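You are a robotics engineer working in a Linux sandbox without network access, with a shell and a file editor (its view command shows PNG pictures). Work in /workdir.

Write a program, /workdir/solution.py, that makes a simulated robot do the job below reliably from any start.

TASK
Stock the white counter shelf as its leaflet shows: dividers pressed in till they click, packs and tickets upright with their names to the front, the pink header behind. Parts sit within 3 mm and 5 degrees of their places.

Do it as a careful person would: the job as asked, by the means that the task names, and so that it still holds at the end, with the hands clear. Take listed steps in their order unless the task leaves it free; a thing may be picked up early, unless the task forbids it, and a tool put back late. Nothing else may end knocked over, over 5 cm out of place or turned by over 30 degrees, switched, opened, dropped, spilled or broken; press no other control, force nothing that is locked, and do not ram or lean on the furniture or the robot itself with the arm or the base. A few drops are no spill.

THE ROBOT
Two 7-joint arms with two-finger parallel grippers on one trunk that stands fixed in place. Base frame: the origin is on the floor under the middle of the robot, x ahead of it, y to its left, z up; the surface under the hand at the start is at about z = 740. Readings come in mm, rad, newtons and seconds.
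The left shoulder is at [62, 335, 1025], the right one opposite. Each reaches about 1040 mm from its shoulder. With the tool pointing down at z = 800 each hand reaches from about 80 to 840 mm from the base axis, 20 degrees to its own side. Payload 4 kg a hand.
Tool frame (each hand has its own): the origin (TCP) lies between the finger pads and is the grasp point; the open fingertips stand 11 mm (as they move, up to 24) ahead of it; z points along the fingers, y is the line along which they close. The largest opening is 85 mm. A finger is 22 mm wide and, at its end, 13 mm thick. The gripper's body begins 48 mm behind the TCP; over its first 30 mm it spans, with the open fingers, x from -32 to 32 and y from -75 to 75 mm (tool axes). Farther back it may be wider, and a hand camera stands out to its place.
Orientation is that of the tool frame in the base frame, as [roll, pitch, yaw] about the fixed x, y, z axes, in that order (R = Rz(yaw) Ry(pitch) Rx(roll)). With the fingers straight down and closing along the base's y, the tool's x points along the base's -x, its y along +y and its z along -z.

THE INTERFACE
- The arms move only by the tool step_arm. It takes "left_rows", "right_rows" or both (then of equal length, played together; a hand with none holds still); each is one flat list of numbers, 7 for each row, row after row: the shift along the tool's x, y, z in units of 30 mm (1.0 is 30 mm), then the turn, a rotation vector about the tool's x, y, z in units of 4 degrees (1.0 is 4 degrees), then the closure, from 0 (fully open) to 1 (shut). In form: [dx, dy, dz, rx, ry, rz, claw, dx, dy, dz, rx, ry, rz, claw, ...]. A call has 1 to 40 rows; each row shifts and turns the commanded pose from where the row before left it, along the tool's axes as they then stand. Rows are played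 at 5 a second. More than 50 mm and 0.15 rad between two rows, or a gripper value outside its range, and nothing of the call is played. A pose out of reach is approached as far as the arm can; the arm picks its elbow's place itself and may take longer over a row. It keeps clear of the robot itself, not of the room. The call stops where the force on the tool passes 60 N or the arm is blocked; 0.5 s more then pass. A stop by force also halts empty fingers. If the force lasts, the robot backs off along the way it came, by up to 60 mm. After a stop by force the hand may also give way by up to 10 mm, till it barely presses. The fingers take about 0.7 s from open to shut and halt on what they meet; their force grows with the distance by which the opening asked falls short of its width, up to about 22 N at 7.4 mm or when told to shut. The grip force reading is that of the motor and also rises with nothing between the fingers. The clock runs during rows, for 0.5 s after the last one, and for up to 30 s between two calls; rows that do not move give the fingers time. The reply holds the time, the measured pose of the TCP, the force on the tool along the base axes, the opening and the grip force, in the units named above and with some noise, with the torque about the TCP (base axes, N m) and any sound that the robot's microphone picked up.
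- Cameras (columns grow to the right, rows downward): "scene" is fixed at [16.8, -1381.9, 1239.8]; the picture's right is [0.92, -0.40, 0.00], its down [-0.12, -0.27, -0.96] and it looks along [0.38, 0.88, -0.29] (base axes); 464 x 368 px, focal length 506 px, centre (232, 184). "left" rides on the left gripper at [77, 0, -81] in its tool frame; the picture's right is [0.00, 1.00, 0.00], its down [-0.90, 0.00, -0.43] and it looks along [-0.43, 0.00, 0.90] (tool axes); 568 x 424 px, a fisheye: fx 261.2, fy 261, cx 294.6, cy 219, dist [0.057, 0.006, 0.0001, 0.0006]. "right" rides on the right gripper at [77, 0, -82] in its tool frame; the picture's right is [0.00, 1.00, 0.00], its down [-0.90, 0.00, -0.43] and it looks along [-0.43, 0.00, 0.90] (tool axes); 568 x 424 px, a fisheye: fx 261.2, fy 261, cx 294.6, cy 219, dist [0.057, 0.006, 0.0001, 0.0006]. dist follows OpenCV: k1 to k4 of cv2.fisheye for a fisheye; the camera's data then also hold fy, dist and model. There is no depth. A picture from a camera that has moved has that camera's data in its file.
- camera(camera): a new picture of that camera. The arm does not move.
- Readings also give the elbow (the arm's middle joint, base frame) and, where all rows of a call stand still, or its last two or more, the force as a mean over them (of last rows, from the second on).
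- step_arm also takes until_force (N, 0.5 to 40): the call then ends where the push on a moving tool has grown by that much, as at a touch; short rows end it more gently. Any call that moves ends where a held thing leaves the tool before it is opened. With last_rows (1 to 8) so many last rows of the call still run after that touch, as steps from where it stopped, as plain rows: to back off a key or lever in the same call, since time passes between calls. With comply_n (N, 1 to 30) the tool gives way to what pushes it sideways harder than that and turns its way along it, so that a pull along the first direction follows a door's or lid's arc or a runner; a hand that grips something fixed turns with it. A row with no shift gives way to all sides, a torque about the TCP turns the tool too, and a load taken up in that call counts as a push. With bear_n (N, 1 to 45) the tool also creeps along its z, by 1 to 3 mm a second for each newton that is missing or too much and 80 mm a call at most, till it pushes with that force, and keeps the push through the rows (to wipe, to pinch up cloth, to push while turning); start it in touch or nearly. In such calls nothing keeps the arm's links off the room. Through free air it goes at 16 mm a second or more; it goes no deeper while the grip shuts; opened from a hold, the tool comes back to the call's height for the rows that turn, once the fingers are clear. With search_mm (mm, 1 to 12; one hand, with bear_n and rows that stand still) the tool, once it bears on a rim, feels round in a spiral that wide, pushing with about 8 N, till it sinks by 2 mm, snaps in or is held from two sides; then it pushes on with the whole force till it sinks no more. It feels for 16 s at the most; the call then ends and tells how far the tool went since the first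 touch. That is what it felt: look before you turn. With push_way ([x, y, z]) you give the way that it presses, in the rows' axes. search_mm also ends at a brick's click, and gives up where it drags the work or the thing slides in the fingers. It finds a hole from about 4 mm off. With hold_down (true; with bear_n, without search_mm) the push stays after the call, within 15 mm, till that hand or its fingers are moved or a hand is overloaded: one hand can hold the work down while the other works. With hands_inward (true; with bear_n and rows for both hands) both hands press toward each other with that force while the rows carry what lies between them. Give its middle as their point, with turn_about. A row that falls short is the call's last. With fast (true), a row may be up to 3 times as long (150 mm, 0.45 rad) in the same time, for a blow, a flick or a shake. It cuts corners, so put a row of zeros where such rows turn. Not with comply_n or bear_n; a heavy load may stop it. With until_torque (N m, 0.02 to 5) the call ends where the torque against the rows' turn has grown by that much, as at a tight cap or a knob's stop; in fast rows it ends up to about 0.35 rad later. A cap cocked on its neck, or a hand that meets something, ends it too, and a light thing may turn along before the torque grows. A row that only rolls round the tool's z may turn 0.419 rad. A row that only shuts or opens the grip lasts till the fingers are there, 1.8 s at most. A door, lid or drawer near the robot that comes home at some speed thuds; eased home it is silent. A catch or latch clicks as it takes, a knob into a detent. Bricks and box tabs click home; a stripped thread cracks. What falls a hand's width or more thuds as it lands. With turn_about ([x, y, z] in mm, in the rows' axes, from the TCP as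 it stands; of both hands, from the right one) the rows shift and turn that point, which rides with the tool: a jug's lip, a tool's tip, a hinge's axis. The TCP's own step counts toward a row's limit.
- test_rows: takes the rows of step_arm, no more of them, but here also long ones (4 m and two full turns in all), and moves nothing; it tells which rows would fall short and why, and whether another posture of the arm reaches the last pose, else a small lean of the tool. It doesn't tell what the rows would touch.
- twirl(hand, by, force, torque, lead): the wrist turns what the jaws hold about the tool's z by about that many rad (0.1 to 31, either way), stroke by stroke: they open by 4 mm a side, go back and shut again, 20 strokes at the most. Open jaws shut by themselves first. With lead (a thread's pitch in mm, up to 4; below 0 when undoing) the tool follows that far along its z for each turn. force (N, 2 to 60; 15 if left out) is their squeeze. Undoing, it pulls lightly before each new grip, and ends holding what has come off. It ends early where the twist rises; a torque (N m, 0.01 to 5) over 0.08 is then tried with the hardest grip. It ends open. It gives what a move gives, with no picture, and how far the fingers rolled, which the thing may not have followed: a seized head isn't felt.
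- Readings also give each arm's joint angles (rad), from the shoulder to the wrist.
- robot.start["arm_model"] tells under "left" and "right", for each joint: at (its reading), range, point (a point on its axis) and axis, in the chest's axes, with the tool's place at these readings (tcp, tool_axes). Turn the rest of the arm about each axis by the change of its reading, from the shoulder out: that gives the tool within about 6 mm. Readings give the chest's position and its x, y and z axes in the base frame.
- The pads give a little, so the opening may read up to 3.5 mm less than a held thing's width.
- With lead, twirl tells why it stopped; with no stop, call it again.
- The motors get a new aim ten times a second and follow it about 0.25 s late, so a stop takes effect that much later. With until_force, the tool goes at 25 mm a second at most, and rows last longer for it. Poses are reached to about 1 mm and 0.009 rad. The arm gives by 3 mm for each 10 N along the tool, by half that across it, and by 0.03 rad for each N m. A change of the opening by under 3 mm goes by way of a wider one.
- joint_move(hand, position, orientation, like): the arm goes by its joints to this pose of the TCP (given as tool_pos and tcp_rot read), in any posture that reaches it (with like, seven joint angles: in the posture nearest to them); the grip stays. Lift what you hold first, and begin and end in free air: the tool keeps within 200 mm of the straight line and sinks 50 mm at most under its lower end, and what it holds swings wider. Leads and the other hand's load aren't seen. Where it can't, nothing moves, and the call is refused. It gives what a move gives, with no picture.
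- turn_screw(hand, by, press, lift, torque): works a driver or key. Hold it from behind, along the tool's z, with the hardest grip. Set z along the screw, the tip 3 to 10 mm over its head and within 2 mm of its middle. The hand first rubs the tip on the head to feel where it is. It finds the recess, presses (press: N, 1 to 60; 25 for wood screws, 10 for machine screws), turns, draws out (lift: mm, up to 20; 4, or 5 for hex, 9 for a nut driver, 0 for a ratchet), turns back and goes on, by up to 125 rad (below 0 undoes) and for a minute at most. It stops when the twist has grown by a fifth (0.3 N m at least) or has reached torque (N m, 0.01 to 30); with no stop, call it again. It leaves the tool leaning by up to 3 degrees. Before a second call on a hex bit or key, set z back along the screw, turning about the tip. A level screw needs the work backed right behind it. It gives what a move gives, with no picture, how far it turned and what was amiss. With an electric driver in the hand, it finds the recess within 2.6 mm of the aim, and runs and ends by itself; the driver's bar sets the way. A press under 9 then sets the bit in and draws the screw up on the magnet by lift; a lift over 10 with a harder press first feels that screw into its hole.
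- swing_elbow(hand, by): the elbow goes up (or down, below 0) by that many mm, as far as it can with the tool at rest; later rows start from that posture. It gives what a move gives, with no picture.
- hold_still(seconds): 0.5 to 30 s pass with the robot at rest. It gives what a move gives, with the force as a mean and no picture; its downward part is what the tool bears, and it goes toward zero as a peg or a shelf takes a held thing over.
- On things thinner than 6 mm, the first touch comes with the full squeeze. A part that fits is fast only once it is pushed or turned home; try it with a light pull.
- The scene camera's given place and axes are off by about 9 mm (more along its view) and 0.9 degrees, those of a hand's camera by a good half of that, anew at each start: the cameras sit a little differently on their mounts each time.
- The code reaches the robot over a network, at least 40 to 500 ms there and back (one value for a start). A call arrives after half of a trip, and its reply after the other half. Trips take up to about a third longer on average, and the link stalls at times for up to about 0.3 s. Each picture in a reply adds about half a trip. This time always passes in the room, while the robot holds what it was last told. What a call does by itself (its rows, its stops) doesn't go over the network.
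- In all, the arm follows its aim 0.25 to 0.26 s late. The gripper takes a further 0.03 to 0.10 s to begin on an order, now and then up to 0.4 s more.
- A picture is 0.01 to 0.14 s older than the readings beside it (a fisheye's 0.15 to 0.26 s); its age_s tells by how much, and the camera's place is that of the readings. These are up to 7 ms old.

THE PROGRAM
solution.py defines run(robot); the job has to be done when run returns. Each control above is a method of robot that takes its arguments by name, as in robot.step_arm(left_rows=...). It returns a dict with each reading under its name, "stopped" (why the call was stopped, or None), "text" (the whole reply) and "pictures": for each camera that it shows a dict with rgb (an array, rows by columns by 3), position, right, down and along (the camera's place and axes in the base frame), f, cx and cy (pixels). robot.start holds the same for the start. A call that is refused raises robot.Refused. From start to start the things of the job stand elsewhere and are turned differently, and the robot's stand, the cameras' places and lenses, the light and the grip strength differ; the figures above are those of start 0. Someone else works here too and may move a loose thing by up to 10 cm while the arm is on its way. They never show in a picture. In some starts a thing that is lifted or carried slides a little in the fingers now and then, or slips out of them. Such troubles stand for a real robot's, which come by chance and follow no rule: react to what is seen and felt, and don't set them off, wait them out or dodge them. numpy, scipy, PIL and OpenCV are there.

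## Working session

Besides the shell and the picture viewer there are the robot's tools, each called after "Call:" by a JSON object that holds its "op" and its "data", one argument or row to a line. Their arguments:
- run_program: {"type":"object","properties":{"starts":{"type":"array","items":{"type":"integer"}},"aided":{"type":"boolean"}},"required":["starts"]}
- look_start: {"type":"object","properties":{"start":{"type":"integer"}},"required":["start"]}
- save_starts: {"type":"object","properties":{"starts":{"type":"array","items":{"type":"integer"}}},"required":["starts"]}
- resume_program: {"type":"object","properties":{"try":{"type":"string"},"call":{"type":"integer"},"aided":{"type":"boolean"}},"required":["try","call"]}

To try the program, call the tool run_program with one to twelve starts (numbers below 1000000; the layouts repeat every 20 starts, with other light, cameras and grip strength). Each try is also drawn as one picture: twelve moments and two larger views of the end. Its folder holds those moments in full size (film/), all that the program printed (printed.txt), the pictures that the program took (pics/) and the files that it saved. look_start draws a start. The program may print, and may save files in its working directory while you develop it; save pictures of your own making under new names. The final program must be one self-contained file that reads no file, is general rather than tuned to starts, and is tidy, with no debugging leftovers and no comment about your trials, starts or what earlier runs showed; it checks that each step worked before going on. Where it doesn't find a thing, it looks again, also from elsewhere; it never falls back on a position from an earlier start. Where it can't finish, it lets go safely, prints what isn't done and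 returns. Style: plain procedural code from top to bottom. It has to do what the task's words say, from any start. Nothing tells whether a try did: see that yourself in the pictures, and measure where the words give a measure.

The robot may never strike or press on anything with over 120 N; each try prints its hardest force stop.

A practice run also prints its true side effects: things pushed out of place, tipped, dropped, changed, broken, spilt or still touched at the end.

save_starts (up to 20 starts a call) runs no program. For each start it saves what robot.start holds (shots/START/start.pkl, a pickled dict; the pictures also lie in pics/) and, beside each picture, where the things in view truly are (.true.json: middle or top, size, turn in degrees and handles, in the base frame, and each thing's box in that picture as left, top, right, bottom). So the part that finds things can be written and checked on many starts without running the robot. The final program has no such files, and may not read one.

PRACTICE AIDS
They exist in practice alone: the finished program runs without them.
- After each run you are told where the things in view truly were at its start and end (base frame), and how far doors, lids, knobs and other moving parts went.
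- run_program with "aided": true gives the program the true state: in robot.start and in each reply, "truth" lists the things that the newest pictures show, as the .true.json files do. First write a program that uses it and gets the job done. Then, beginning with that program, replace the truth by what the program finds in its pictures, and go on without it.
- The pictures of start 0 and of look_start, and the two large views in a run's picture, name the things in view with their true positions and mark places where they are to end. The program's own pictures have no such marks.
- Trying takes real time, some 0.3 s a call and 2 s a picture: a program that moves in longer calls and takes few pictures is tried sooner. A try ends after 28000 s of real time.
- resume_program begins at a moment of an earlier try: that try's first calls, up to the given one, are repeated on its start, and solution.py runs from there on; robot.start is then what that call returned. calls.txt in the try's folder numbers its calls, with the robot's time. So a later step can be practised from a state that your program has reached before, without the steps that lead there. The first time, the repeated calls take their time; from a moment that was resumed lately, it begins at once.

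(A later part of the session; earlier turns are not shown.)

Call:
{"op": "run_program", "data": {
  "starts": [8,10,2,16,12,18,19,7,15,9,26,4],
  "aided": true
}}

```text
start 8: the program ran to its end; ended at 3530 s after 1059 calls; force stops 0; side effects: none; picture: runs/017_start8/film.png
truly, at the start (base frame, mm): counter shelf middle [560.0, -108.0, 785.0], turned -93.0 degrees; white travel pack middle [601.0, 321.0, 776.0], turned -124.0 degrees; white travel pack middle [484.0, -373.0, 776.0], turned -82.0 degrees; white lane ticket middle [337.0, 48.0, 766.0], turned -90.0 degrees; yellow travel pack middle [605.0, -502.0, 776.0], turned 59.0 degrees; yellow travel pack middle [476.0, 155.0, 776.0], turned 162.0 degrees; yellow lane ticket middle [337.0, 198.0, 766.0], turned -90.0 degrees; blue travel pack middle [444.0, -467.0, 776.0], turned 165.0 degrees; blue travel pack middle [589.0, 200.0, 776.0], turned 87.0 degrees; blue lane ticket middle [337.0, -27.0, 766.0], turned -90.0 degrees; black travel pack middle [442.0, 309.0, 776.0], turned 101.0 degrees; black travel pack middle [613.0, -370.0, 776.0], turned -89.0 degrees; black lane ticket middle [337.0, 123.0, 766.0], turned -90.0 degrees; pink header board middle [342.0, -425.0, 779.0], turned -90.0 degrees; lane divider middle [366.0, -96.0, 766.0], turned -79.0 degrees; lane divider middle [363.0, -154.0, 766.0], turned -99.0 degrees
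truly, at the end (base frame, mm): counter shelf middle [561.0, -108.0, 785.0], turned -93.0 degrees; white travel pack middle [541.0, 38.0, 796.0], turned -93.0 degrees; white travel pack middle [598.0, 35.0, 796.0], turned -92.0 degrees; white lane ticket middle [496.0, 40.0, 769.0], turned -93.0 degrees; yellow travel pack middle [536.0, -59.0, 796.0], turned -93.0 degrees; yellow travel pack middle [594.0, -62.0, 796.0], turned -93.0 degrees; yellow lane ticket middle [497.0, -57.0, 769.0], turned -93.0 degrees; blue travel pack middle [589.0, -158.0, 796.0], turned -93.0 degrees; blue travel pack middle [531.0, -156.0, 796.0], turned -93.0 degrees; blue lane ticket middle [486.0, -153.0, 769.0], turned -93.0 degrees; black travel pack middle [526.0, -251.0, 796.0], turned -93.0 degrees; black travel pack middle [584.0, -253.0, 796.0], turned -93.0 degrees; black lane ticket middle [482.0, -248.0, 769.0], turned -93.0 degrees; pink header board middle [631.0, -112.0, 846.0], turned -93.0 degrees; lane divider middle [437.0, -19.0, 756.0], turned 177.0 degrees; lane divider middle [558.0, -204.0, 777.0], turned -93.0 degrees
Trying again: the part slipped out of the fingers.
Trying again: the part slipped out of the fingers.
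Trying again: the part slipped out of the fingers.
Trying again: no hand can take the divider.
Trying again: no hand can take the divider.
Trying again: no hand can take the divider.
Trying again: no hand can take the divider.
Trying again: no hand can take the divider.
Trying again: no hand can take the divider.
Trying again: no hand can take the divider.
Trying again: no hand can take the divider.
Trying again: no hand can take the divider.
Trying again: no hand can take the divider.
Trying again: no hand can take the divider.
Trying again: there is no room to push the yellow pack.
Trying again: there is no room to push the yellow pack.
Trying again: there is no room to push the yellow pack.
Trying again: there is no room to push the yellow pack.
Trying again: there is no room to push the yellow pack.
Trying again: the yellow ticket did not go in.
Trying again: the yellow ticket is not seen in its place.
Trying again: the yellow ticket is not where it was.
Trying again: no hand can take the yellow ticket.
Trying again: no hand can take the yellow ticket.
Trying again: no hand can take the yellow ticket.
Trying again: no hand can take the yellow ticket.
Trying again: no hand can take the yellow ticket.
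Trying again: no hand can take the yellow ticket.
Trying again: no hand can take the yellow ticket.
Trying again: no hand can take the yellow ticket.
Trying again: no hand can take the yellow ticket.
Not done: yellow ticket, divider

start 10: the program ran to its end; ended at 1300 s after 497 calls; force stops 0; side effects: none; picture: runs/017_start10/film.png
truly, at the start (base frame, mm): counter shelf middle [494.0, -97.0, 785.0], turned -88.0 degrees; white travel pack middle [548.0, 295.0, 776.0], turned 4.0 degrees; white travel pack middle [452.0, -363.0, 776.0], turned -98.0 degrees; white lane ticket middle [287.0, 47.0, 766.0], turned -90.0 degrees; yellow travel pack middle [514.0, -494.0, 776.0], turned -123.0 degrees; yellow travel pack middle [454.0, 169.0, 776.0], turned -76.0 degrees; yellow lane ticket middle [287.0, 198.0, 766.0], turned -90.0 degrees; blue travel pack middle [372.0, -454.0, 776.0], turned -80.0 degrees; blue travel pack middle [557.0, 165.0, 776.0], turned -116.0 degrees; blue lane ticket middle [287.0, -27.0, 766.0], turned -90.0 degrees; black travel pack middle [384.0, 296.0, 776.0], turned 25.0 degrees; black travel pack middle [543.0, -369.0, 776.0], turned -33.0 degrees; black lane ticket middle [287.0, 123.0, 766.0], turned -90.0 degrees; pink header board middle [292.0, -425.0, 779.0], turned -90.0 degrees; lane divider middle [291.0, -133.0, 766.0], turned -90.0 degrees; lane divider middle [292.0, -212.0, 766.0], turned -86.0 degrees
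truly, at the end (base frame, mm): counter shelf middle [494.0, -97.0, 785.0], turned -88.0 degrees; white travel pack middle [461.0, 46.0, 796.0], turned -88.0 degrees; white travel pack middle [520.0, 49.0, 796.0], turned -88.0 degrees; white lane ticket middle [416.0, 45.0, 769.0], turned -87.0 degrees; yellow travel pack middle [465.0, -50.0, 796.0], turned -88.0 degrees; yellow travel pack middle [523.0, -48.0, 796.0], turned -88.0 degrees; yellow lane ticket middle [420.0, -51.0, 769.0], turned -87.0 degrees; blue travel pack middle [527.0, -144.0, 796.0], turned -87.0 degrees; blue travel pack middle [468.0, -145.0, 796.0], turned -88.0 degrees; blue lane ticket middle [424.0, -148.0, 769.0], turned -87.0 degrees; black travel pack middle [474.0, -243.0, 796.0], turned -87.0 degrees; black travel pack middle [531.0, -238.0, 796.0], turned -88.0 degrees; black lane ticket middle [428.0, -243.0, 769.0], turned -88.0 degrees; pink header board middle [564.0, -93.0, 846.0], turned -88.0 degrees; lane divider middle [500.0, -192.0, 777.0], turned -88.0 degrees; lane divider middle [496.0, -96.0, 777.0], turned -88.0 degrees
The shelf is stocked.

start 2: the program ran to its end; ended at 4010 s after 1344 calls; force stops 0; side effects: none; picture: runs/017_start2/film.png
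truly, at the start (base frame, mm): counter shelf middle [497.0, -57.0, 785.0], turned -82.0 degrees; white travel pack middle [630.0, 287.0, 776.0], turned -151.0 degrees; white travel pack middle [414.0, -338.0, 776.0], turned -90.0 degrees; white lane ticket middle [287.0, 98.0, 766.0], turned -90.0 degrees; yellow travel pack middle [565.0, -460.0, 776.0], turned 3.0 degrees; yellow travel pack middle [421.0, 239.0, 776.0], turned 44.0 degrees; yellow lane ticket middle [287.0, 248.0, 766.0], turned -90.0 degrees; blue travel pack middle [435.0, -452.0, 776.0], turned 20.0 degrees; blue travel pack middle [536.0, 217.0, 776.0], turned -100.0 degrees; blue lane ticket middle [287.0, 23.0, 766.0], turned -90.0 degrees; black travel pack middle [385.0, 355.0, 776.0], turned -124.0 degrees; black travel pack middle [575.0, -364.0, 776.0], turned -66.0 degrees; black lane ticket middle [287.0, 173.0, 766.0], turned -90.0 degrees; pink header board middle [292.0, -375.0, 779.0], turned -90.0 degrees; lane divider middle [294.0, -80.0, 766.0], turned -117.0 degrees; lane divider middle [303.0, -149.0, 766.0], turned -88.0 degrees
truly, at the end (base frame, mm): counter shelf middle [497.0, -57.0, 785.0], turned -82.0 degrees; white travel pack middle [451.0, 82.0, 796.0], turned -82.0 degrees; white travel pack middle [508.0, 89.0, 796.0], turned -82.0 degrees; white lane ticket middle [405.0, 76.0, 769.0], turned -82.0 degrees; yellow travel pack middle [381.0, -26.0, 776.0], turned -82.0 degrees; yellow travel pack middle [532.0, 0.0, 796.0], turned -82.0 degrees; yellow lane ticket middle [418.0, -20.0, 769.0], turned 98.0 degrees; blue travel pack middle [535.0, -98.0, 796.0], turned -82.0 degrees; blue travel pack middle [478.0, -107.0, 796.0], turned -82.0 degrees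; blue lane ticket middle [432.0, -115.0, 769.0], turned -82.0 degrees; black travel pack middle [491.0, -202.0, 796.0], turned -82.0 degrees; black travel pack middle [549.0, -196.0, 796.0], turned -81.0 degrees; black lane ticket middle [446.0, -210.0, 769.0], turned -82.0 degrees; pink header board middle [567.0, -47.0, 846.0], turned -82.0 degrees; lane divider middle [499.0, -57.0, 777.0], turned -82.0 degrees; lane divider middle [513.0, -152.0, 777.0], turned -82.0 degrees
Trying again: the blue pack is not where it was.
Trying again: no hand can take the blue pack.
Trying again: no hand can take the yellow pack.
Trying again: no hand can take the yellow pack.
Trying again: no hand can take the yellow pack.
Trying again: no hand can take the yellow pack.
Trying again: the yellow pack met something.
Trying again: the yellow pack met something.
Trying again: the yellow pack met something.
Trying again: the yellow pack met something.
Trying again: there is no room to push the blue pack.
Trying again: the yellow pack met something.
Trying again: the yellow pack met something.
Trying again: the yellow pack met something.
Trying again: the yellow pack met something.
Trying again: no hand can take the yellow pack.
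Trying again: no hand can take the yellow pack.
Trying again: no hand can take the yellow pack.
Trying again: no hand can take the yellow pack.
Trying again: the yellow pack met something.
Trying again: the yellow pack met something.
Trying again: the yellow pack met something.
Trying again: the yellow pack met something.
Trying again: no hand can take the yellow pack.
Trying again: no hand can take the yellow pack.
Trying again: no hand can take the yellow pack.
Trying again: no hand can take the yellow pack.
Trying again: the yellow ticket is not seen in its place.
Trying again: the yellow ticket was not found.
Trying again: the yellow ticket was not found.
Trying again: the yellow ticket is not seen in its place.
Trying again: the yellow ticket was not found.
Trying again: no hand can take the yellow ticket.
Trying again: no hand can take the yellow ticket.
Trying again: no hand can take the yellow ticket.
Trying again: the yellow ticket was not found.
Trying again: the yellow ticket was not found.
Trying again: the yellow ticket was not found.
Trying again: the yellow ticket was not found.
Not done: yellow pack, yellow pack, yellow ticket

start 16: the program ran to its end; ended at 1416 s after 527 calls; force stops 0; side effects: none; picture: runs/017_start16/film.png
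truly, at the start (base frame, mm): counter shelf middle [495.0, -55.0, 785.0], turned -90.0 degrees; white travel pack middle [608.0, 247.0, 776.0], turned -93.0 degrees; white travel pack middle [380.0, -312.0, 776.0], turned -85.0 degrees; white lane ticket middle [287.0, 98.0, 766.0], turned -90.0 degrees; yellow travel pack middle [561.0, -462.0, 776.0], turned 78.0 degrees; yellow travel pack middle [402.0, 225.0, 776.0], turned 117.0 degrees; yellow lane ticket middle [287.0, 248.0, 766.0], turned -90.0 degrees; blue travel pack middle [422.0, -426.0, 776.0], turned -93.0 degrees; blue travel pack middle [510.0, 250.0, 776.0], turned -82.0 degrees; blue lane ticket middle [287.0, 23.0, 766.0], turned -90.0 degrees; black travel pack middle [373.0, 356.0, 776.0], turned 69.0 degrees; black travel pack middle [652.0, -341.0, 776.0], turned -94.0 degrees; black lane ticket middle [287.0, 173.0, 766.0], turned -90.0 degrees; pink header board middle [292.0, -375.0, 779.0], turned -90.0 degrees; lane divider middle [317.0, -69.0, 766.0], turned -102.0 degrees; lane divider middle [292.0, -137.0, 766.0], turned -81.0 degrees
truly, at the end (base frame, mm): counter shelf middle [495.0, -55.0, 785.0], turned -90.0 degrees; white travel pack middle [467.0, 89.0, 796.0], turned -90.0 degrees; white travel pack middle [526.0, 89.0, 796.0], turned -90.0 degrees; white lane ticket middle [423.0, 89.0, 769.0], turned -90.0 degrees; yellow travel pack middle [468.0, -8.0, 796.0], turned -90.0 degrees; yellow travel pack middle [529.0, -7.0, 796.0], turned -88.0 degrees; yellow lane ticket middle [423.0, -6.0, 769.0], turned -90.0 degrees; blue travel pack middle [525.0, -103.0, 796.0], turned -90.0 degrees; blue travel pack middle [467.0, -102.0, 796.0], turned -90.0 degrees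; blue lane ticket middle [423.0, -103.0, 769.0], turned -90.0 degrees; black travel pack middle [468.0, -200.0, 796.0], turned -90.0 degrees; black travel pack middle [526.0, -200.0, 796.0], turned -90.0 degrees; black lane ticket middle [423.0, -199.0, 769.0], turned -90.0 degrees; pink header board middle [565.0, -55.0, 846.0], turned -90.0 degrees; lane divider middle [497.0, -151.0, 777.0], turned -90.0 degrees; lane divider middle [497.0, -55.0, 777.0], turned -90.0 degrees
Trying again: the blue pack is not where it was.
The shelf is stocked.

start 12: the program ran to its end; ended at 1516 s after 547 calls; force stops 0; side effects: none; picture: runs/017_start12/film.png
truly, at the start (base frame, mm): counter shelf middle [595.0, -205.0, 785.0], turned -90.0 degrees; white travel pack middle [746.0, 161.0, 776.0], turned -63.0 degrees; white travel pack middle [482.0, -479.0, 776.0], turned -95.0 degrees; white lane ticket middle [387.0, -52.0, 766.0], turned -90.0 degrees; yellow travel pack middle [631.0, -625.0, 776.0], turned 108.0 degrees; yellow travel pack middle [523.0, 68.0, 776.0], turned -34.0 degrees; yellow lane ticket middle [387.0, 98.0, 766.0], turned -90.0 degrees; blue travel pack middle [539.0, -598.0, 776.0], turned -85.0 degrees; blue travel pack middle [666.0, 105.0, 776.0], turned -94.0 degrees; blue lane ticket middle [387.0, -127.0, 766.0], turned -90.0 degrees; black travel pack middle [541.0, 185.0, 776.0], turned 89.0 degrees; black travel pack middle [649.0, -474.0, 776.0], turned 153.0 degrees; black lane ticket middle [387.0, 23.0, 766.0], turned -90.0 degrees; pink header board middle [392.0, -525.0, 779.0], turned -90.0 degrees; lane divider middle [408.0, -254.0, 766.0], turned -79.0 degrees; lane divider middle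 [419.0, -313.0, 766.0], turned -96.0 degrees
truly, at the end (base frame, mm): counter shelf middle [595.0, -205.0, 785.0], turned -90.0 degrees; white travel pack middle [570.0, -61.0, 796.0], turned -90.0 degrees; white travel pack middle [627.0, -61.0, 796.0], turned -90.0 degrees; white lane ticket middle [522.0, -60.0, 769.0], turned -90.0 degrees; yellow travel pack middle [570.0, -157.0, 796.0], turned -90.0 degrees; yellow travel pack middle [628.0, -156.0, 796.0], turned -90.0 degrees; yellow lane ticket middle [523.0, -156.0, 769.0], turned -90.0 degrees; blue travel pack middle [626.0, -252.0, 796.0], turned -90.0 degrees; blue travel pack middle [569.0, -253.0, 796.0], turned -90.0 degrees; blue lane ticket middle [523.0, -252.0, 769.0], turned -90.0 degrees; black travel pack middle [570.0, -348.0, 796.0], turned -90.0 degrees; black travel pack middle [627.0, -348.0, 796.0], turned -90.0 degrees; black lane ticket middle [523.0, -349.0, 769.0], turned -90.0 degrees; pink header board middle [665.0, -205.0, 846.0], turned -90.0 degrees; lane divider middle [597.0, -301.0, 777.0], turned -90.0 degrees; lane divider middle [597.0, -205.0, 777.0], turned -90.0 degrees
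Trying again: the yellow pack is not where it was.
The shelf is stocked.

start 18: the program ran to its end; ended at 2369 s after 773 calls; force stops 0; side effects: none; picture: runs/017_start18/film.png
truly, at the start (base frame, mm): counter shelf middle [513.0, -107.0, 785.0], turned -90.0 degrees; white travel pack middle [503.0, 298.0, 776.0], turned -56.0 degrees; white travel pack middle [411.0, -387.0, 776.0], turned -87.0 degrees; white lane ticket middle [287.0, 48.0, 766.0], turned -90.0 degrees; yellow travel pack middle [585.0, -503.0, 776.0], turned -161.0 degrees; yellow travel pack middle [384.0, 151.0, 776.0], turned 141.0 degrees; yellow lane ticket middle [287.0, 198.0, 766.0], turned -90.0 degrees; blue travel pack middle [479.0, -500.0, 776.0], turned -89.0 degrees; blue travel pack middle [503.0, 158.0, 776.0], turned -101.0 degrees; blue lane ticket middle [287.0, -27.0, 766.0], turned -90.0 degrees; black travel pack middle [361.0, 273.0, 776.0], turned 83.0 degrees; black travel pack middle [603.0, -399.0, 776.0], turned -71.0 degrees; black lane ticket middle [287.0, 123.0, 766.0], turned -90.0 degrees; pink header board middle [292.0, -425.0, 779.0], turned -90.0 degrees; lane divider middle [311.0, -131.0, 766.0], turned -52.0 degrees; lane divider middle [286.0, -207.0, 766.0], turned -94.0 degrees
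truly, at the end (base frame, mm): counter shelf middle [513.0, -107.0, 785.0], turned -90.0 degrees; white travel pack middle [485.0, 37.0, 796.0], turned -89.0 degrees; white travel pack middle [543.0, 38.0, 796.0], turned -90.0 degrees; white lane ticket middle [440.0, 37.0, 769.0], turned -90.0 degrees; yellow travel pack middle [485.0, -58.0, 796.0], turned -90.0 degrees; yellow travel pack middle [544.0, -57.0, 796.0], turned -89.0 degrees; yellow lane ticket middle [441.0, -60.0, 769.0], turned -89.0 degrees; blue travel pack middle [544.0, -154.0, 796.0], turned -89.0 degrees; blue travel pack middle [486.0, -155.0, 796.0], turned -89.0 degrees; blue lane ticket middle [441.0, -155.0, 769.0], turned -90.0 degrees; black travel pack middle [324.0, 343.0, 762.0], turned -19.0 degrees; black travel pack middle [545.0, -251.0, 796.0], turned -90.0 degrees; black lane ticket middle [442.0, -251.0, 769.0], turned -89.0 degrees; pink header board middle [583.0, -106.0, 846.0], turned -89.0 degrees; lane divider middle [516.0, -203.0, 777.0], turned -90.0 degrees; lane divider middle [515.0, -107.0, 777.0], turned 90.0 degrees
Trying again: the part slipped out of the fingers.
Trying again: the part slipped out of the fingers.
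Trying again: the left hand fell short.
Trying again: the left hand fell short.
Trying again: the left hand fell short.
Trying again: the left hand fell short.
Trying again: the left hand fell short.
Trying again: the left hand fell short.
Trying again: the left hand fell short.
Trying again: the left hand fell short.
Trying again: the left hand fell short.
Trying again: the left hand fell short.
Trying again: the left hand fell short.
Trying again: the part slipped out of the fingers.
Not done: black pack

start 19: the program ran to its end; ended at 1330 s after 500 calls; force stops 0; side effects: none; picture: runs/017_start19/film.png
truly, at the start (base frame, mm): counter shelf middle [483.0, -199.0, 785.0], turned -86.0 degrees; white travel pack middle [644.0, 148.0, 776.0], turned 57.0 degrees; white travel pack middle [374.0, -466.0, 776.0], turned -78.0 degrees; white lane ticket middle [287.0, -52.0, 766.0], turned -90.0 degrees; yellow travel pack middle [517.0, -599.0, 776.0], turned 78.0 degrees; yellow travel pack middle [428.0, 85.0, 776.0], turned -100.0 degrees; yellow lane ticket middle [287.0, 98.0, 766.0], turned -90.0 degrees; blue travel pack middle [424.0, -603.0, 776.0], turned -61.0 degrees; blue travel pack middle [551.0, 72.0, 776.0], turned -88.0 degrees; blue lane ticket middle [287.0, -127.0, 766.0], turned -90.0 degrees; black travel pack middle [428.0, 227.0, 776.0], turned 165.0 degrees; black travel pack middle [519.0, -471.0, 776.0], turned -99.0 degrees; black lane ticket middle [287.0, 23.0, 766.0], turned -90.0 degrees; pink header board middle [292.0, -525.0, 779.0], turned -90.0 degrees; lane divider middle [303.0, -260.0, 766.0], turned -88.0 degrees; lane divider middle [307.0, -316.0, 766.0], turned -91.0 degrees
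truly, at the end (base frame, mm): counter shelf middle [483.0, -199.0, 785.0], turned -86.0 degrees; white travel pack middle [445.0, -56.0, 796.0], turned -86.0 degrees; white travel pack middle [503.0, -53.0, 796.0], turned -86.0 degrees; white lane ticket middle [400.0, -60.0, 769.0], turned -86.0 degrees; yellow travel pack middle [452.0, -152.0, 796.0], turned -85.0 degrees; yellow travel pack middle [510.0, -147.0, 796.0], turned -86.0 degrees; yellow lane ticket middle [406.0, -156.0, 769.0], turned -85.0 degrees; blue travel pack middle [517.0, -244.0, 796.0], turned -85.0 degrees; blue travel pack middle [459.0, -249.0, 796.0], turned -85.0 degrees; blue lane ticket middle [414.0, -252.0, 769.0], turned -86.0 degrees; black travel pack middle [466.0, -342.0, 796.0], turned -86.0 degrees; black travel pack middle [524.0, -340.0, 796.0], turned -86.0 degrees; black lane ticket middle [421.0, -347.0, 769.0], turned -86.0 degrees; pink header board middle [553.0, -194.0, 846.0], turned -86.0 degrees; lane divider middle [492.0, -294.0, 777.0], turned -86.0 degrees; lane divider middle [485.0, -199.0, 777.0], turned -86.0 degrees
The shelf is stocked.

start 7: the program ran to its end; ended at 1570 s after 553 calls; force stops 0; side effects: none; picture: runs/017_start7/film.png
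truly, at the start (base frame, mm): counter shelf middle [481.0, -108.0, 785.0], turned -90.0 degrees; white travel pack middle [639.0, 264.0, 776.0], turned -108.0 degrees; white travel pack middle [397.0, -395.0, 776.0], turned 141.0 degrees; white lane ticket middle [287.0, 47.0, 766.0], turned -90.0 degrees; yellow travel pack middle [549.0, -498.0, 776.0], turned 98.0 degrees; yellow travel pack middle [355.0, 163.0, 776.0], turned 92.0 degrees; yellow lane ticket middle [287.0, 198.0, 766.0], turned -90.0 degrees; blue travel pack middle [430.0, -511.0, 776.0], turned 72.0 degrees; blue travel pack middle [540.0, 195.0, 776.0], turned -72.0 degrees; blue lane ticket middle [287.0, -27.0, 766.0], turned -90.0 degrees; black travel pack middle [453.0, 275.0, 776.0], turned 91.0 degrees; black travel pack middle [593.0, -382.0, 776.0], turned -115.0 degrees; black lane ticket middle [287.0, 123.0, 766.0], turned -90.0 degrees; pink header board middle [292.0, -425.0, 779.0], turned -90.0 degrees; lane divider middle [287.0, -133.0, 766.0], turned -101.0 degrees; lane divider middle [307.0, -188.0, 766.0], turned -78.0 degrees
truly, at the end (base frame, mm): counter shelf middle [481.0, -108.0, 785.0], turned -90.0 degrees; white travel pack middle [453.0, 34.0, 796.0], turned -90.0 degrees; white travel pack middle [512.0, 35.0, 796.0], turned -89.0 degrees; white lane ticket middle [407.0, 35.0, 769.0], turned -90.0 degrees; yellow travel pack middle [454.0, -60.0, 796.0], turned -90.0 degrees; yellow travel pack middle [511.0, -59.0, 796.0], turned -89.0 degrees; yellow lane ticket middle [408.0, -61.0, 769.0], turned -90.0 degrees; blue travel pack middle [512.0, -157.0, 796.0], turned -90.0 degrees; blue travel pack middle [454.0, -155.0, 796.0], turned -89.0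 degrees; blue lane ticket middle [409.0, -157.0, 769.0], turned -89.0 degrees; black travel pack middle [456.0, -252.0, 796.0], turned -89.0 degrees; black travel pack middle [514.0, -251.0, 796.0], turned -90.0 degrees; black lane ticket middle [410.0, -253.0, 769.0], turned -89.0 degrees; pink header board middle [551.0, -108.0, 846.0], turned -90.0 degrees; lane divider middle [483.0, -108.0, 777.0], turned -89.0 degrees; lane divider middle [483.0, -204.0, 777.0], turned -90.0 degrees
Trying again: the pink header is not seen in its place.
The shelf is stocked.

start 15: the program ran to its end; ended at 1518 s after 597 calls; force stops 0; side effects: none; picture: runs/017_start15/film.png
truly, at the start (base frame, mm): counter shelf middle [490.0, -112.0, 785.0], turned -97.0 degrees; white travel pack middle [455.0, 324.0, 776.0], turned -55.0 degrees; white travel pack middle [411.0, -380.0, 776.0], turned -111.0 degrees; white lane ticket middle [287.0, 48.0, 766.0], turned -90.0 degrees; yellow travel pack middle [644.0, -423.0, 776.0], turned 72.0 degrees; yellow travel pack middle [408.0, 180.0, 776.0], turned -121.0 degrees; yellow lane ticket middle [287.0, 198.0, 766.0], turned -90.0 degrees; blue travel pack middle [528.0, -480.0, 776.0], turned -80.0 degrees; blue travel pack middle [545.0, 170.0, 776.0], turned 83.0 degrees; blue lane ticket middle [287.0, -27.0, 766.0], turned -90.0 degrees; black travel pack middle [370.0, 288.0, 776.0], turned 82.0 degrees; black travel pack middle [507.0, -375.0, 776.0], turned -82.0 degrees; black lane ticket middle [287.0, 123.0, 766.0], turned -90.0 degrees; pink header board middle [292.0, -425.0, 779.0], turned -90.0 degrees; lane divider middle [303.0, -110.0, 766.0], turned -96.0 degrees; lane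 divider middle [284.0, -173.0, 766.0], turned -95.0 degrees
truly, at the end (base frame, mm): counter shelf middle [489.0, -112.0, 785.0], turned -97.0 degrees; white travel pack middle [480.0, 34.0, 796.0], turned -97.0 degrees; white travel pack middle [538.0, 27.0, 796.0], turned -97.0 degrees; white lane ticket middle [435.0, 40.0, 769.0], turned -97.0 degrees; yellow travel pack middle [469.0, -62.0, 796.0], turned -97.0 degrees; yellow travel pack middle [526.0, -69.0, 796.0], turned -97.0 degrees; yellow lane ticket middle [423.0, -56.0, 769.0], turned -97.0 degrees; blue travel pack middle [515.0, -163.0, 796.0], turned -97.0 degrees; blue travel pack middle [457.0, -156.0, 796.0], turned -97.0 degrees; blue lane ticket middle [412.0, -151.0, 769.0], turned -97.0 degrees; black travel pack middle [446.0, -251.0, 796.0], turned -97.0 degrees; black travel pack middle [505.0, -259.0, 796.0], turned -97.0 degrees; black lane ticket middle [400.0, -247.0, 769.0], turned -97.0 degrees; pink header board middle [559.0, -120.0, 846.0], turned -97.0 degrees; lane divider middle [491.0, -112.0, 777.0], turned -97.0 degrees; lane divider middle [480.0, -207.0, 777.0], turned -97.0 degrees
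Trying again: the part slipped out of the fingers.
The shelf is stocked.

start 9: the program ran to its end; ended at 1363 s after 511 calls; force stops 0; side effects: none; picture: runs/017_start9/film.png
truly, at the start (base frame, mm): counter shelf middle [491.0, -150.0, 785.0], turned -94.0 degrees; white travel pack middle [616.0, 258.0, 776.0], turned -68.0 degrees; white travel pack middle [389.0, -416.0, 776.0], turned -133.0 degrees; white lane ticket middle [287.0, -2.0, 766.0], turned -90.0 degrees; yellow travel pack middle [660.0, -554.0, 776.0], turned 81.0 degrees; yellow travel pack middle [387.0, 113.0, 776.0], turned -103.0 degrees; yellow lane ticket middle [287.0, 148.0, 766.0], turned -90.0 degrees; blue travel pack middle [371.0, -535.0, 776.0], turned -87.0 degrees; blue travel pack middle [622.0, 119.0, 776.0], turned -102.0 degrees; blue lane ticket middle [287.0, -77.0, 766.0], turned -90.0 degrees; black travel pack middle [453.0, 280.0, 776.0], turned 91.0 degrees; black travel pack middle [518.0, -418.0, 776.0], turned 90.0 degrees; black lane ticket middle [287.0, 73.0, 766.0], turned -90.0 degrees; pink header board middle [292.0, -475.0, 779.0], turned -90.0 degrees; lane divider middle [315.0, -199.0, 766.0], turned -103.0 degrees; lane divider middle [314.0, -260.0, 766.0], turned -89.0 degrees
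truly, at the end (base frame, mm): counter shelf middle [491.0, -150.0, 785.0], turned -94.0 degrees; white travel pack middle [474.0, -4.0, 796.0], turned -93.0 degrees; white travel pack middle [531.0, -9.0, 796.0], turned -94.0 degrees; white lane ticket middle [428.0, -1.0, 769.0], turned -94.0 degrees; yellow travel pack middle [467.0, -99.0, 796.0], turned -94.0 degrees; yellow travel pack middle [525.0, -103.0, 796.0], turned -94.0 degrees; yellow lane ticket middle [422.0, -97.0, 769.0], turned -94.0 degrees; blue travel pack middle [520.0, -200.0, 796.0], turned -93.0 degrees; blue travel pack middle [461.0, -197.0, 796.0], turned -94.0 degrees; blue lane ticket middle [416.0, -193.0, 769.0], turned -94.0 degrees; black travel pack middle [456.0, -292.0, 796.0], turned -94.0 degrees; black travel pack middle [514.0, -295.0, 796.0], turned -94.0 degrees; black lane ticket middle [409.0, -288.0, 769.0], turned -94.0 degrees; pink header board middle [561.0, -154.0, 846.0], turned -93.0 degrees; lane divider middle [487.0, -246.0, 777.0], turned -94.0 degrees; lane divider middle [493.0, -150.0, 777.0], turned -94.0 degrees
truly, parts that move: pink tray right inner wall turns from 90 (shut) to 0 (open) degrees: 0 at the start, 0 to 0 on the way, 0 at the end
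The shelf is stocked.

start 26: the program ran to its end; ended at 1438 s after 537 calls; force stops 0; side effects: none; picture: runs/017_start26/film.png
truly, at the start (base frame, mm): counter shelf middle [610.0, -97.0, 785.0], turned -88.0 degrees; white travel pack middle [678.0, 326.0, 776.0], turned -116.0 degrees; white travel pack middle [501.0, -383.0, 776.0], turned -39.0 degrees; white lane ticket middle [387.0, 48.0, 766.0], turned -90.0 degrees; yellow travel pack middle [684.0, -509.0, 776.0], turned 77.0 degrees; yellow travel pack middle [527.0, 187.0, 776.0], turned -65.0 degrees; yellow lane ticket middle [387.0, 198.0, 766.0], turned -90.0 degrees; blue travel pack middle [567.0, -516.0, 776.0], turned -91.0 degrees; blue travel pack middle [615.0, 198.0, 776.0], turned -94.0 degrees; blue lane ticket middle [387.0, -27.0, 766.0], turned -90.0 degrees; black travel pack middle [547.0, 313.0, 776.0], turned 115.0 degrees; black travel pack middle [625.0, -373.0, 776.0], turned -70.0 degrees; black lane ticket middle [387.0, 123.0, 766.0], turned -90.0 degrees; pink header board middle [392.0, -425.0, 779.0], turned -90.0 degrees; lane divider middle [439.0, -128.0, 766.0], turned -110.0 degrees; lane divider middle [446.0, -190.0, 766.0], turned -102.0 degrees
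truly, at the end (base frame, mm): counter shelf middle [610.0, -97.0, 785.0], turned -88.0 degrees; white travel pack middle [579.0, 46.0, 796.0], turned -88.0 degrees; white travel pack middle [636.0, 48.0, 796.0], turned -88.0 degrees; white lane ticket middle [534.0, 45.0, 769.0], turned -88.0 degrees; yellow travel pack middle [582.0, -50.0, 796.0], turned -88.0 degrees; yellow travel pack middle [639.0, -50.0, 796.0], turned -88.0 degrees; yellow lane ticket middle [536.0, -51.0, 769.0], turned -88.0 degrees; blue travel pack middle [643.0, -142.0, 796.0], turned -88.0 degrees; blue travel pack middle [585.0, -146.0, 796.0], turned -88.0 degrees; blue lane ticket middle [539.0, -148.0, 769.0], turned -88.0 degrees; black travel pack middle [588.0, -243.0, 796.0], turned -88.0 degrees; black travel pack middle [645.0, -242.0, 796.0], turned -88.0 degrees; black lane ticket middle [543.0, -243.0, 769.0], turned -88.0 degrees; pink header board middle [681.0, -94.0, 846.0], turned -88.0 degrees; lane divider middle [612.0, -97.0, 777.0], turned -88.0 degrees; lane divider middle [616.0, -193.0, 777.0], turned -88.0 degrees
The shelf is stocked.

start 4: the program ran to its end; ended at 1476 s after 496 calls; force stops 0; side effects: none; picture: runs/017_start4/film.png
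truly, at the start (base frame, mm): counter shelf middle [568.0, -91.0, 785.0], turned -90.0 degrees; white travel pack middle [640.0, 285.0, 776.0], turned -116.0 degrees; white travel pack middle [497.0, -373.0, 776.0], turned -134.0 degrees; white lane ticket middle [387.0, 48.0, 766.0], turned -90.0 degrees; yellow travel pack middle [648.0, -470.0, 776.0], turned 73.0 degrees; yellow travel pack middle [479.0, 175.0, 776.0], turned 145.0 degrees; yellow lane ticket middle [387.0, 198.0, 766.0], turned -90.0 degrees; blue travel pack middle [536.0, -483.0, 776.0], turned 18.0 degrees; blue travel pack middle [644.0, 167.0, 776.0], turned -97.0 degrees; blue lane ticket middle [387.0, -27.0, 766.0], turned -90.0 degrees; black travel pack middle [544.0, 311.0, 776.0], turned 65.0 degrees; black travel pack middle [627.0, -351.0, 776.0], turned -68.0 degrees; black lane ticket middle [387.0, 123.0, 766.0], turned -90.0 degrees; pink header board middle [392.0, -425.0, 779.0], turned -90.0 degrees; lane divider middle [382.0, -100.0, 766.0], turned -80.0 degrees; lane divider middle [393.0, -218.0, 766.0], turned -91.0 degrees
truly, at the end (base frame, mm): counter shelf middle [568.0, -91.0, 785.0], turned -90.0 degrees; white travel pack middle [542.0, 53.0, 796.0], turned -90.0 degrees; white travel pack middle [601.0, 53.0, 796.0], turned -90.0 degrees; white lane ticket middle [497.0, 54.0, 769.0], turned -90.0 degrees; yellow travel pack middle [542.0, -44.0, 796.0], turned -90.0 degrees; yellow travel pack middle [600.0, -43.0, 796.0], turned -90.0 degrees; yellow lane ticket middle [497.0, -43.0, 769.0], turned -90.0 degrees; blue travel pack middle [599.0, -140.0, 796.0], turned -90.0 degrees; blue travel pack middle [540.0, -138.0, 796.0], turned -90.0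 degrees; blue lane ticket middle [495.0, -138.0, 769.0], turned -91.0 degrees; black travel pack middle [541.0, -236.0, 796.0], turned -91.0 degrees; black travel pack middle [599.0, -235.0, 796.0], turned -90.0 degrees; black lane ticket middle [495.0, -234.0, 769.0], turned -91.0 degrees; pink header board middle [639.0, -91.0, 846.0], turned -90.0 degrees; lane divider middle [570.0, -187.0, 777.0], turned -90.0 degrees; lane divider middle [570.0, -91.0, 777.0], turned -90.0 degrees
Trying again: the part slipped out of the fingers.
The shelf is stocked.
```

```bash
cd /workdir; ls; ls runs | tail -30; wc -l dev/p*.py; cat build.sh
```

```text
build.sh
dev
dev_015
dev_016
pics
runs
shots
solution.py
start0
tools
view
015_start13
015_start17
015_start2
015_start4
015_start5
015_start6
016_start0
016_start1
016_start10
016_start14
016_start17
016_start2
016_start24
016_start26
016_start3
016_start5
016_start8
016_start9
017_start10
017_start12
017_start15
017_start16
017_start18
017_start19
017_start2
017_start26
017_start4
017_start7
017_start8
017_start9
  212 dev/p1_base.py
  448 dev/p2_see.py
  139 dev/p3_room.py
  270 dev/p4_find.py
  549 dev/p5_job.py
 1618 total
#!/bin/sh
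cd /workdir
cat dev/p1_base.py > solution.py; printf '\n\n' >> solution.py
cat dev/p2_see.py dev/p3_room.py dev/p4_find.py dev/p5_job.py $1 dev/rec.py >> solution.py
python -c "import ast;ast.parse(open('solution.py').read())"
```

```bash
cd /workdir; cat dev/p1_base.py dev/rec.py
```

```text
from contextlib import suppress
from functools import lru_cache
from itertools import product

import numpy as np
import cv2
from scipy.spatial.transform import Rotation

inv = np.linalg.inv
norm = np.linalg.norm

FULL_OPENING = 85.0
HANDS = ('right', 'left')
SHOULDER = {'right': np.array([62, -335, 1025]), 'left': np.array([62, 335, 1025])}
WRIST_RANGE = 158.0

robot = None
reading = {}
asked_opening = {}
mount = {}
wood_tone = {}
heard = []


class Mishap(Exception):
    """A step did not work out; the part has to be looked at anew."""


def shift(x=0.0, y=0.0, z=0.0):
    T = np.eye(4)
    T[:3, 3] = x, y, z
    return T


def turn(axis, degrees):
    T = np.eye(4)
    T[:3, :3] = Rotation.from_euler(axis, degrees, degrees=True).as_matrix()
    return T


def twist(v):
    """The pose given by a shift (mm) and a rotation vector (rad)."""
    T = shift(*v[:3])
    T[:3, :3] = cv2.Rodrigues(np.array(v[3:6], float))[0]
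    return T


def rotvec(T):
    return Rotation.from_matrix(T[:3, :3]).as_rotvec()


def apply(T, points):
    return np.asarray(points, float) @ T[:3, :3].T + T[:3, 3]


def unit(v):
    return v / (norm(v, axis=-1, keepdims=True) + 1e-9)


def heading(T):
    """The turn about the vertical, in degrees, judged by the pose's y axis."""
    return np.degrees(np.arctan2(-T[..., 0, 1], T[..., 1, 1]))


def tilt(T):
    """How far the pose's z axis stands from upright, in degrees."""
    return np.degrees(np.arccos(np.clip(T[2, 2], -1, 1)))


def upward_axis(T):
    """That axis of the pose, or its opposite, which points upward the most, in the pose's own frame."""
    k = abs(T[2, :3]).argmax()
    return np.eye(3)[k] * np.sign(T[2, k])


def levelled(T):
    """The pose turned on the spot till its upward axis is vertical."""
    up = T[:3, :3] @ upward_axis(T)
    tip = twist(np.r_[0, 0, 0, unit(np.cross(up, [0, 0, 1])) * np.arccos(min(up[2], 1))])
    return shift(*T[:3, 3]) @ tip @ shift(*-T[:3, 3]) @ T


def apart(A, B):
    """Distance (mm) and angle (degrees) between two poses."""
    return norm(A[:3, 3] - B[:3, 3]), np.degrees(norm(rotvec(inv(A) @ B)))


DOWN = turn('y', 180)


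def pointing_down(x, y, z, yaw):
    return shift(x, y, z) @ turn('z', yaw) @ DOWN


def tool(hand):
    T = shift(*reading[hand + '_tool_pos'])
    T[:3, :3] = Rotation.from_euler('xyz', reading[hand + '_tcp_rot']).as_matrix()
    return T


def opening(hand):
    return reading[hand + '_gripper_width']


def bearing(hand, T):
    return np.degrees(np.arctan2(T[..., 1, 3] - SHOULDER[hand][1], T[..., 0, 3] - SHOULDER[hand][0]))


def wrist_turn(hand, T):
    """How far the wrist stands from the middle of its range, where the camera faces away from the shoulder."""
    return (heading(T) - bearing(hand, T)) % 360 - 180


def extension(hand, T):
    return norm(T[..., :3, 3] - 309.5 * T[..., :3, 2] - SHOULDER[hand], axis=-1)


def in_reach(hand, T):
    return (256 < extension(hand, T)) & (extension(hand, T) < 722) & (abs(wrist_turn(hand, T)) < WRIST_RANGE)


def reaches(hand, *poses):
    return in_reach(hand, np.array(poses)).all()


def stretch(hand, A, B, speed):
    """Poses, one a row, that lead straight from A to B and start and end gently."""
    yaw_a, yaw_b = (bearing(hand, T) + wrist_turn(hand, T) for T in (A, B))
    lean_a, lean_b = turn('z', -yaw_a) @ A, turn('z', -yaw_b) @ B
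    lean = rotvec(inv(lean_a) @ lean_b)
    length = max(norm(B[:3, 3] - A[:3, 3]), 320 * (np.radians(abs(yaw_b - yaw_a)) + norm(lean)))
    sizes = np.ones(1)
    while sizes.sum() < length:
        k = np.arange(len(sizes) + 1)
        sizes = np.minimum(speed, np.minimum(6 * 2.0 ** k, 1.5 * 2.0 ** k[::-1]))
    poses = []
    for s in np.cumsum(sizes) / sizes.sum():
        T = turn('z', yaw_a + s * (yaw_b - yaw_a)) @ lean_a @ twist(np.r_[0, 0, 0, s * lean])
        T[:3, 3] = A[:3, 3] + s * (B[:3, 3] - A[:3, 3])
        poses.append(T)
    return poses


def way_through(hand, goals, speed):
    poses = [tool(hand)]
    for goal in goals:
        poses += stretch(hand, poses[-1], goal, speed)
    return poses[1:]


def rows_through(hand, poses):
    """The rows, as one flat list, that take the tool from where it is through these poses."""
    rows = []
    for A, B in zip([tool(hand)] + poses, poses):
        step = inv(A) @ B
        rows += [*(step[:3, 3] / 30), *(np.degrees(rotvec(step)) / 4), 1 - asked_opening[hand] / FULL_OPENING]
    return [float(value) for value in rows]


def take(reply):
    reading.update(reply)
    heard.append(str(reply.get('heard', '')))
    if 'left the tool' in (reply['stopped'] or ''):
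        raise Mishap('the part slipped out of the fingers')
    return not reply['stopped']


def play(hand, poses, **options):
    """Takes the tool through these poses and tells whether nothing stopped it."""
    for i in range(0, len(poses), 39):
        piece = poses[i:i + 39]
        if not take(robot.step_arm(**{hand + '_rows': rows_through(hand, piece + piece[-1:])}, **options)):
            return False
        if max(apart(tool(hand), piece[-1])) > 7:
            raise Mishap(f'the {hand} hand fell short')
    return True


def move(hand, *goals, speed=42.0):
    if not play(hand, way_through(hand, goals, speed)):
        raise Mishap(f'the {hand} hand was stopped')


def can_move(hand, *goals):
    poses = way_through(hand, goals, 42)
    return 'every row is in reach' in robot.test_rows(**{hand + '_rows': rows_through(hand, poses[::-3][:40][::-1])})['text']


def settle(hand, goal, within=0.8):
    """Takes out what is left of the error after a move, unless something is in the way."""
    for _ in range(4):
        distance, angle = apart(tool(hand), goal)
        resistance = unit((tool(hand) - goal)[:3, 3]) @ reading[hand + '_ft_force']
        if (distance > within or angle > within / 2) and resistance < 2.5:
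            move(hand, goal, speed=6)


def feel(hand, goal, force, speed):
    """Goes toward the goal and tells whether the tool met something; a touch counts when it repeats or clicks."""
    for _ in range(8):
        before = tool(hand)
        if play(hand, way_through(hand, [goal], speed), until_force=force):
            return False
        if apart(before, tool(hand))[0] < 1.2 or 'snap' in heard[-1]:
            break
    return True


def set_opening(hand, width):
    asked_opening[hand] = float(np.clip(width, 0, FULL_OPENING))
    with suppress(Mishap):
        play(hand, [tool(hand)])


# ---- development recorder (not part of the final program) ----
import pickle as _pickle, traceback as _tb, builtins as _b
_LOG = []
_TXT = []
def note(*a):
    _TXT.append('[%d] ' % (len(_LOG) - 1) + ' '.join(str(np.round(x, 2).tolist()) if isinstance(x, (np.ndarray, float, np.floating)) else str(x) for x in a))
def truth_error(part, pose):
    """truth minus belief, in the believed frame"""
    for m, kw, r in reversed(_LOG[-3:]):
        c = [t for t in r.get('truth', []) if part['kind'] in t['name'] and (part['kind'] in ('divider', 'header') or part['colour'] in t['name'])]
        if c:
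            t = min(c, key=lambda t: norm(np.subtract(t['centre'], pose[:3, 3])))
            d = apply(inv(pose), t['centre'])
            return 'T%s y%.0f t%s' % (np.round(d, 1).tolist(), (t['yaw'] - heading(pose) + 90) % 180 - 90, t['tilt'])
    return 'T?'
def truth_now(part):
    for m, kw, r in reversed(_LOG[-3:]):
        c = [t for t in r.get('truth', []) if part['kind'] in t['name'] and (part['kind'] in ('divider', 'header') or part['colour'] in t['name'])]
        if c:
            t = min(c, key=lambda t: norm(np.subtract(t['centre'], part['pose'][:3, 3])))
            return 'NOW %s yaw %s tilt %s' % (t['centre'], t['yaw'], t['tilt'])
    return 'NOW ?'
import time as _time
class _Rec:
    def __init__(self, r):
        self._r = r; self.start = r.start; self.Refused = r.Refused
        _LOG.append(('start', {}, r.start))
    def __getattr__(self, name):
        def f(**kw):
            try:
                out = getattr(self._r, name)(**kw)
            except self._r.Refused as e:
                _LOG.append((name, kw, {'refused': str(e)})); note('REFUSED', name, e); raise
            _LOG.append((name, kw, out))
            extra = [l for l in out['text'].split('\n') if not l.startswith(('t:', 'left', 'right', 'chest', 'taken', 'stops so far', 'stopped in'))]
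            if name != 'test_rows' and (extra or out.get('stopped')) and not (not extra and 'changed by as much' in out['stopped']): note('   >>', (out.get('stopped') or '')[:90], [e[:120] for e in extra])
            return out
        return f
_run = run
def run(robot):
    t0 = _time.time()
    try:
        _run(_Rec(robot))
    except Exception:
        _TXT.append(_tb.format_exc()); print(_tb.format_exc()[-700:])
    finally:
        note('END real', _time.time() - t0, 'cpu', _time.process_time(), 'sim', reading.get('t'))
        _pickle.dump(_LOG, open('log.pkl', 'wb')); open('notes.txt', 'w').write('\n'.join(_TXT) + '\n')
```

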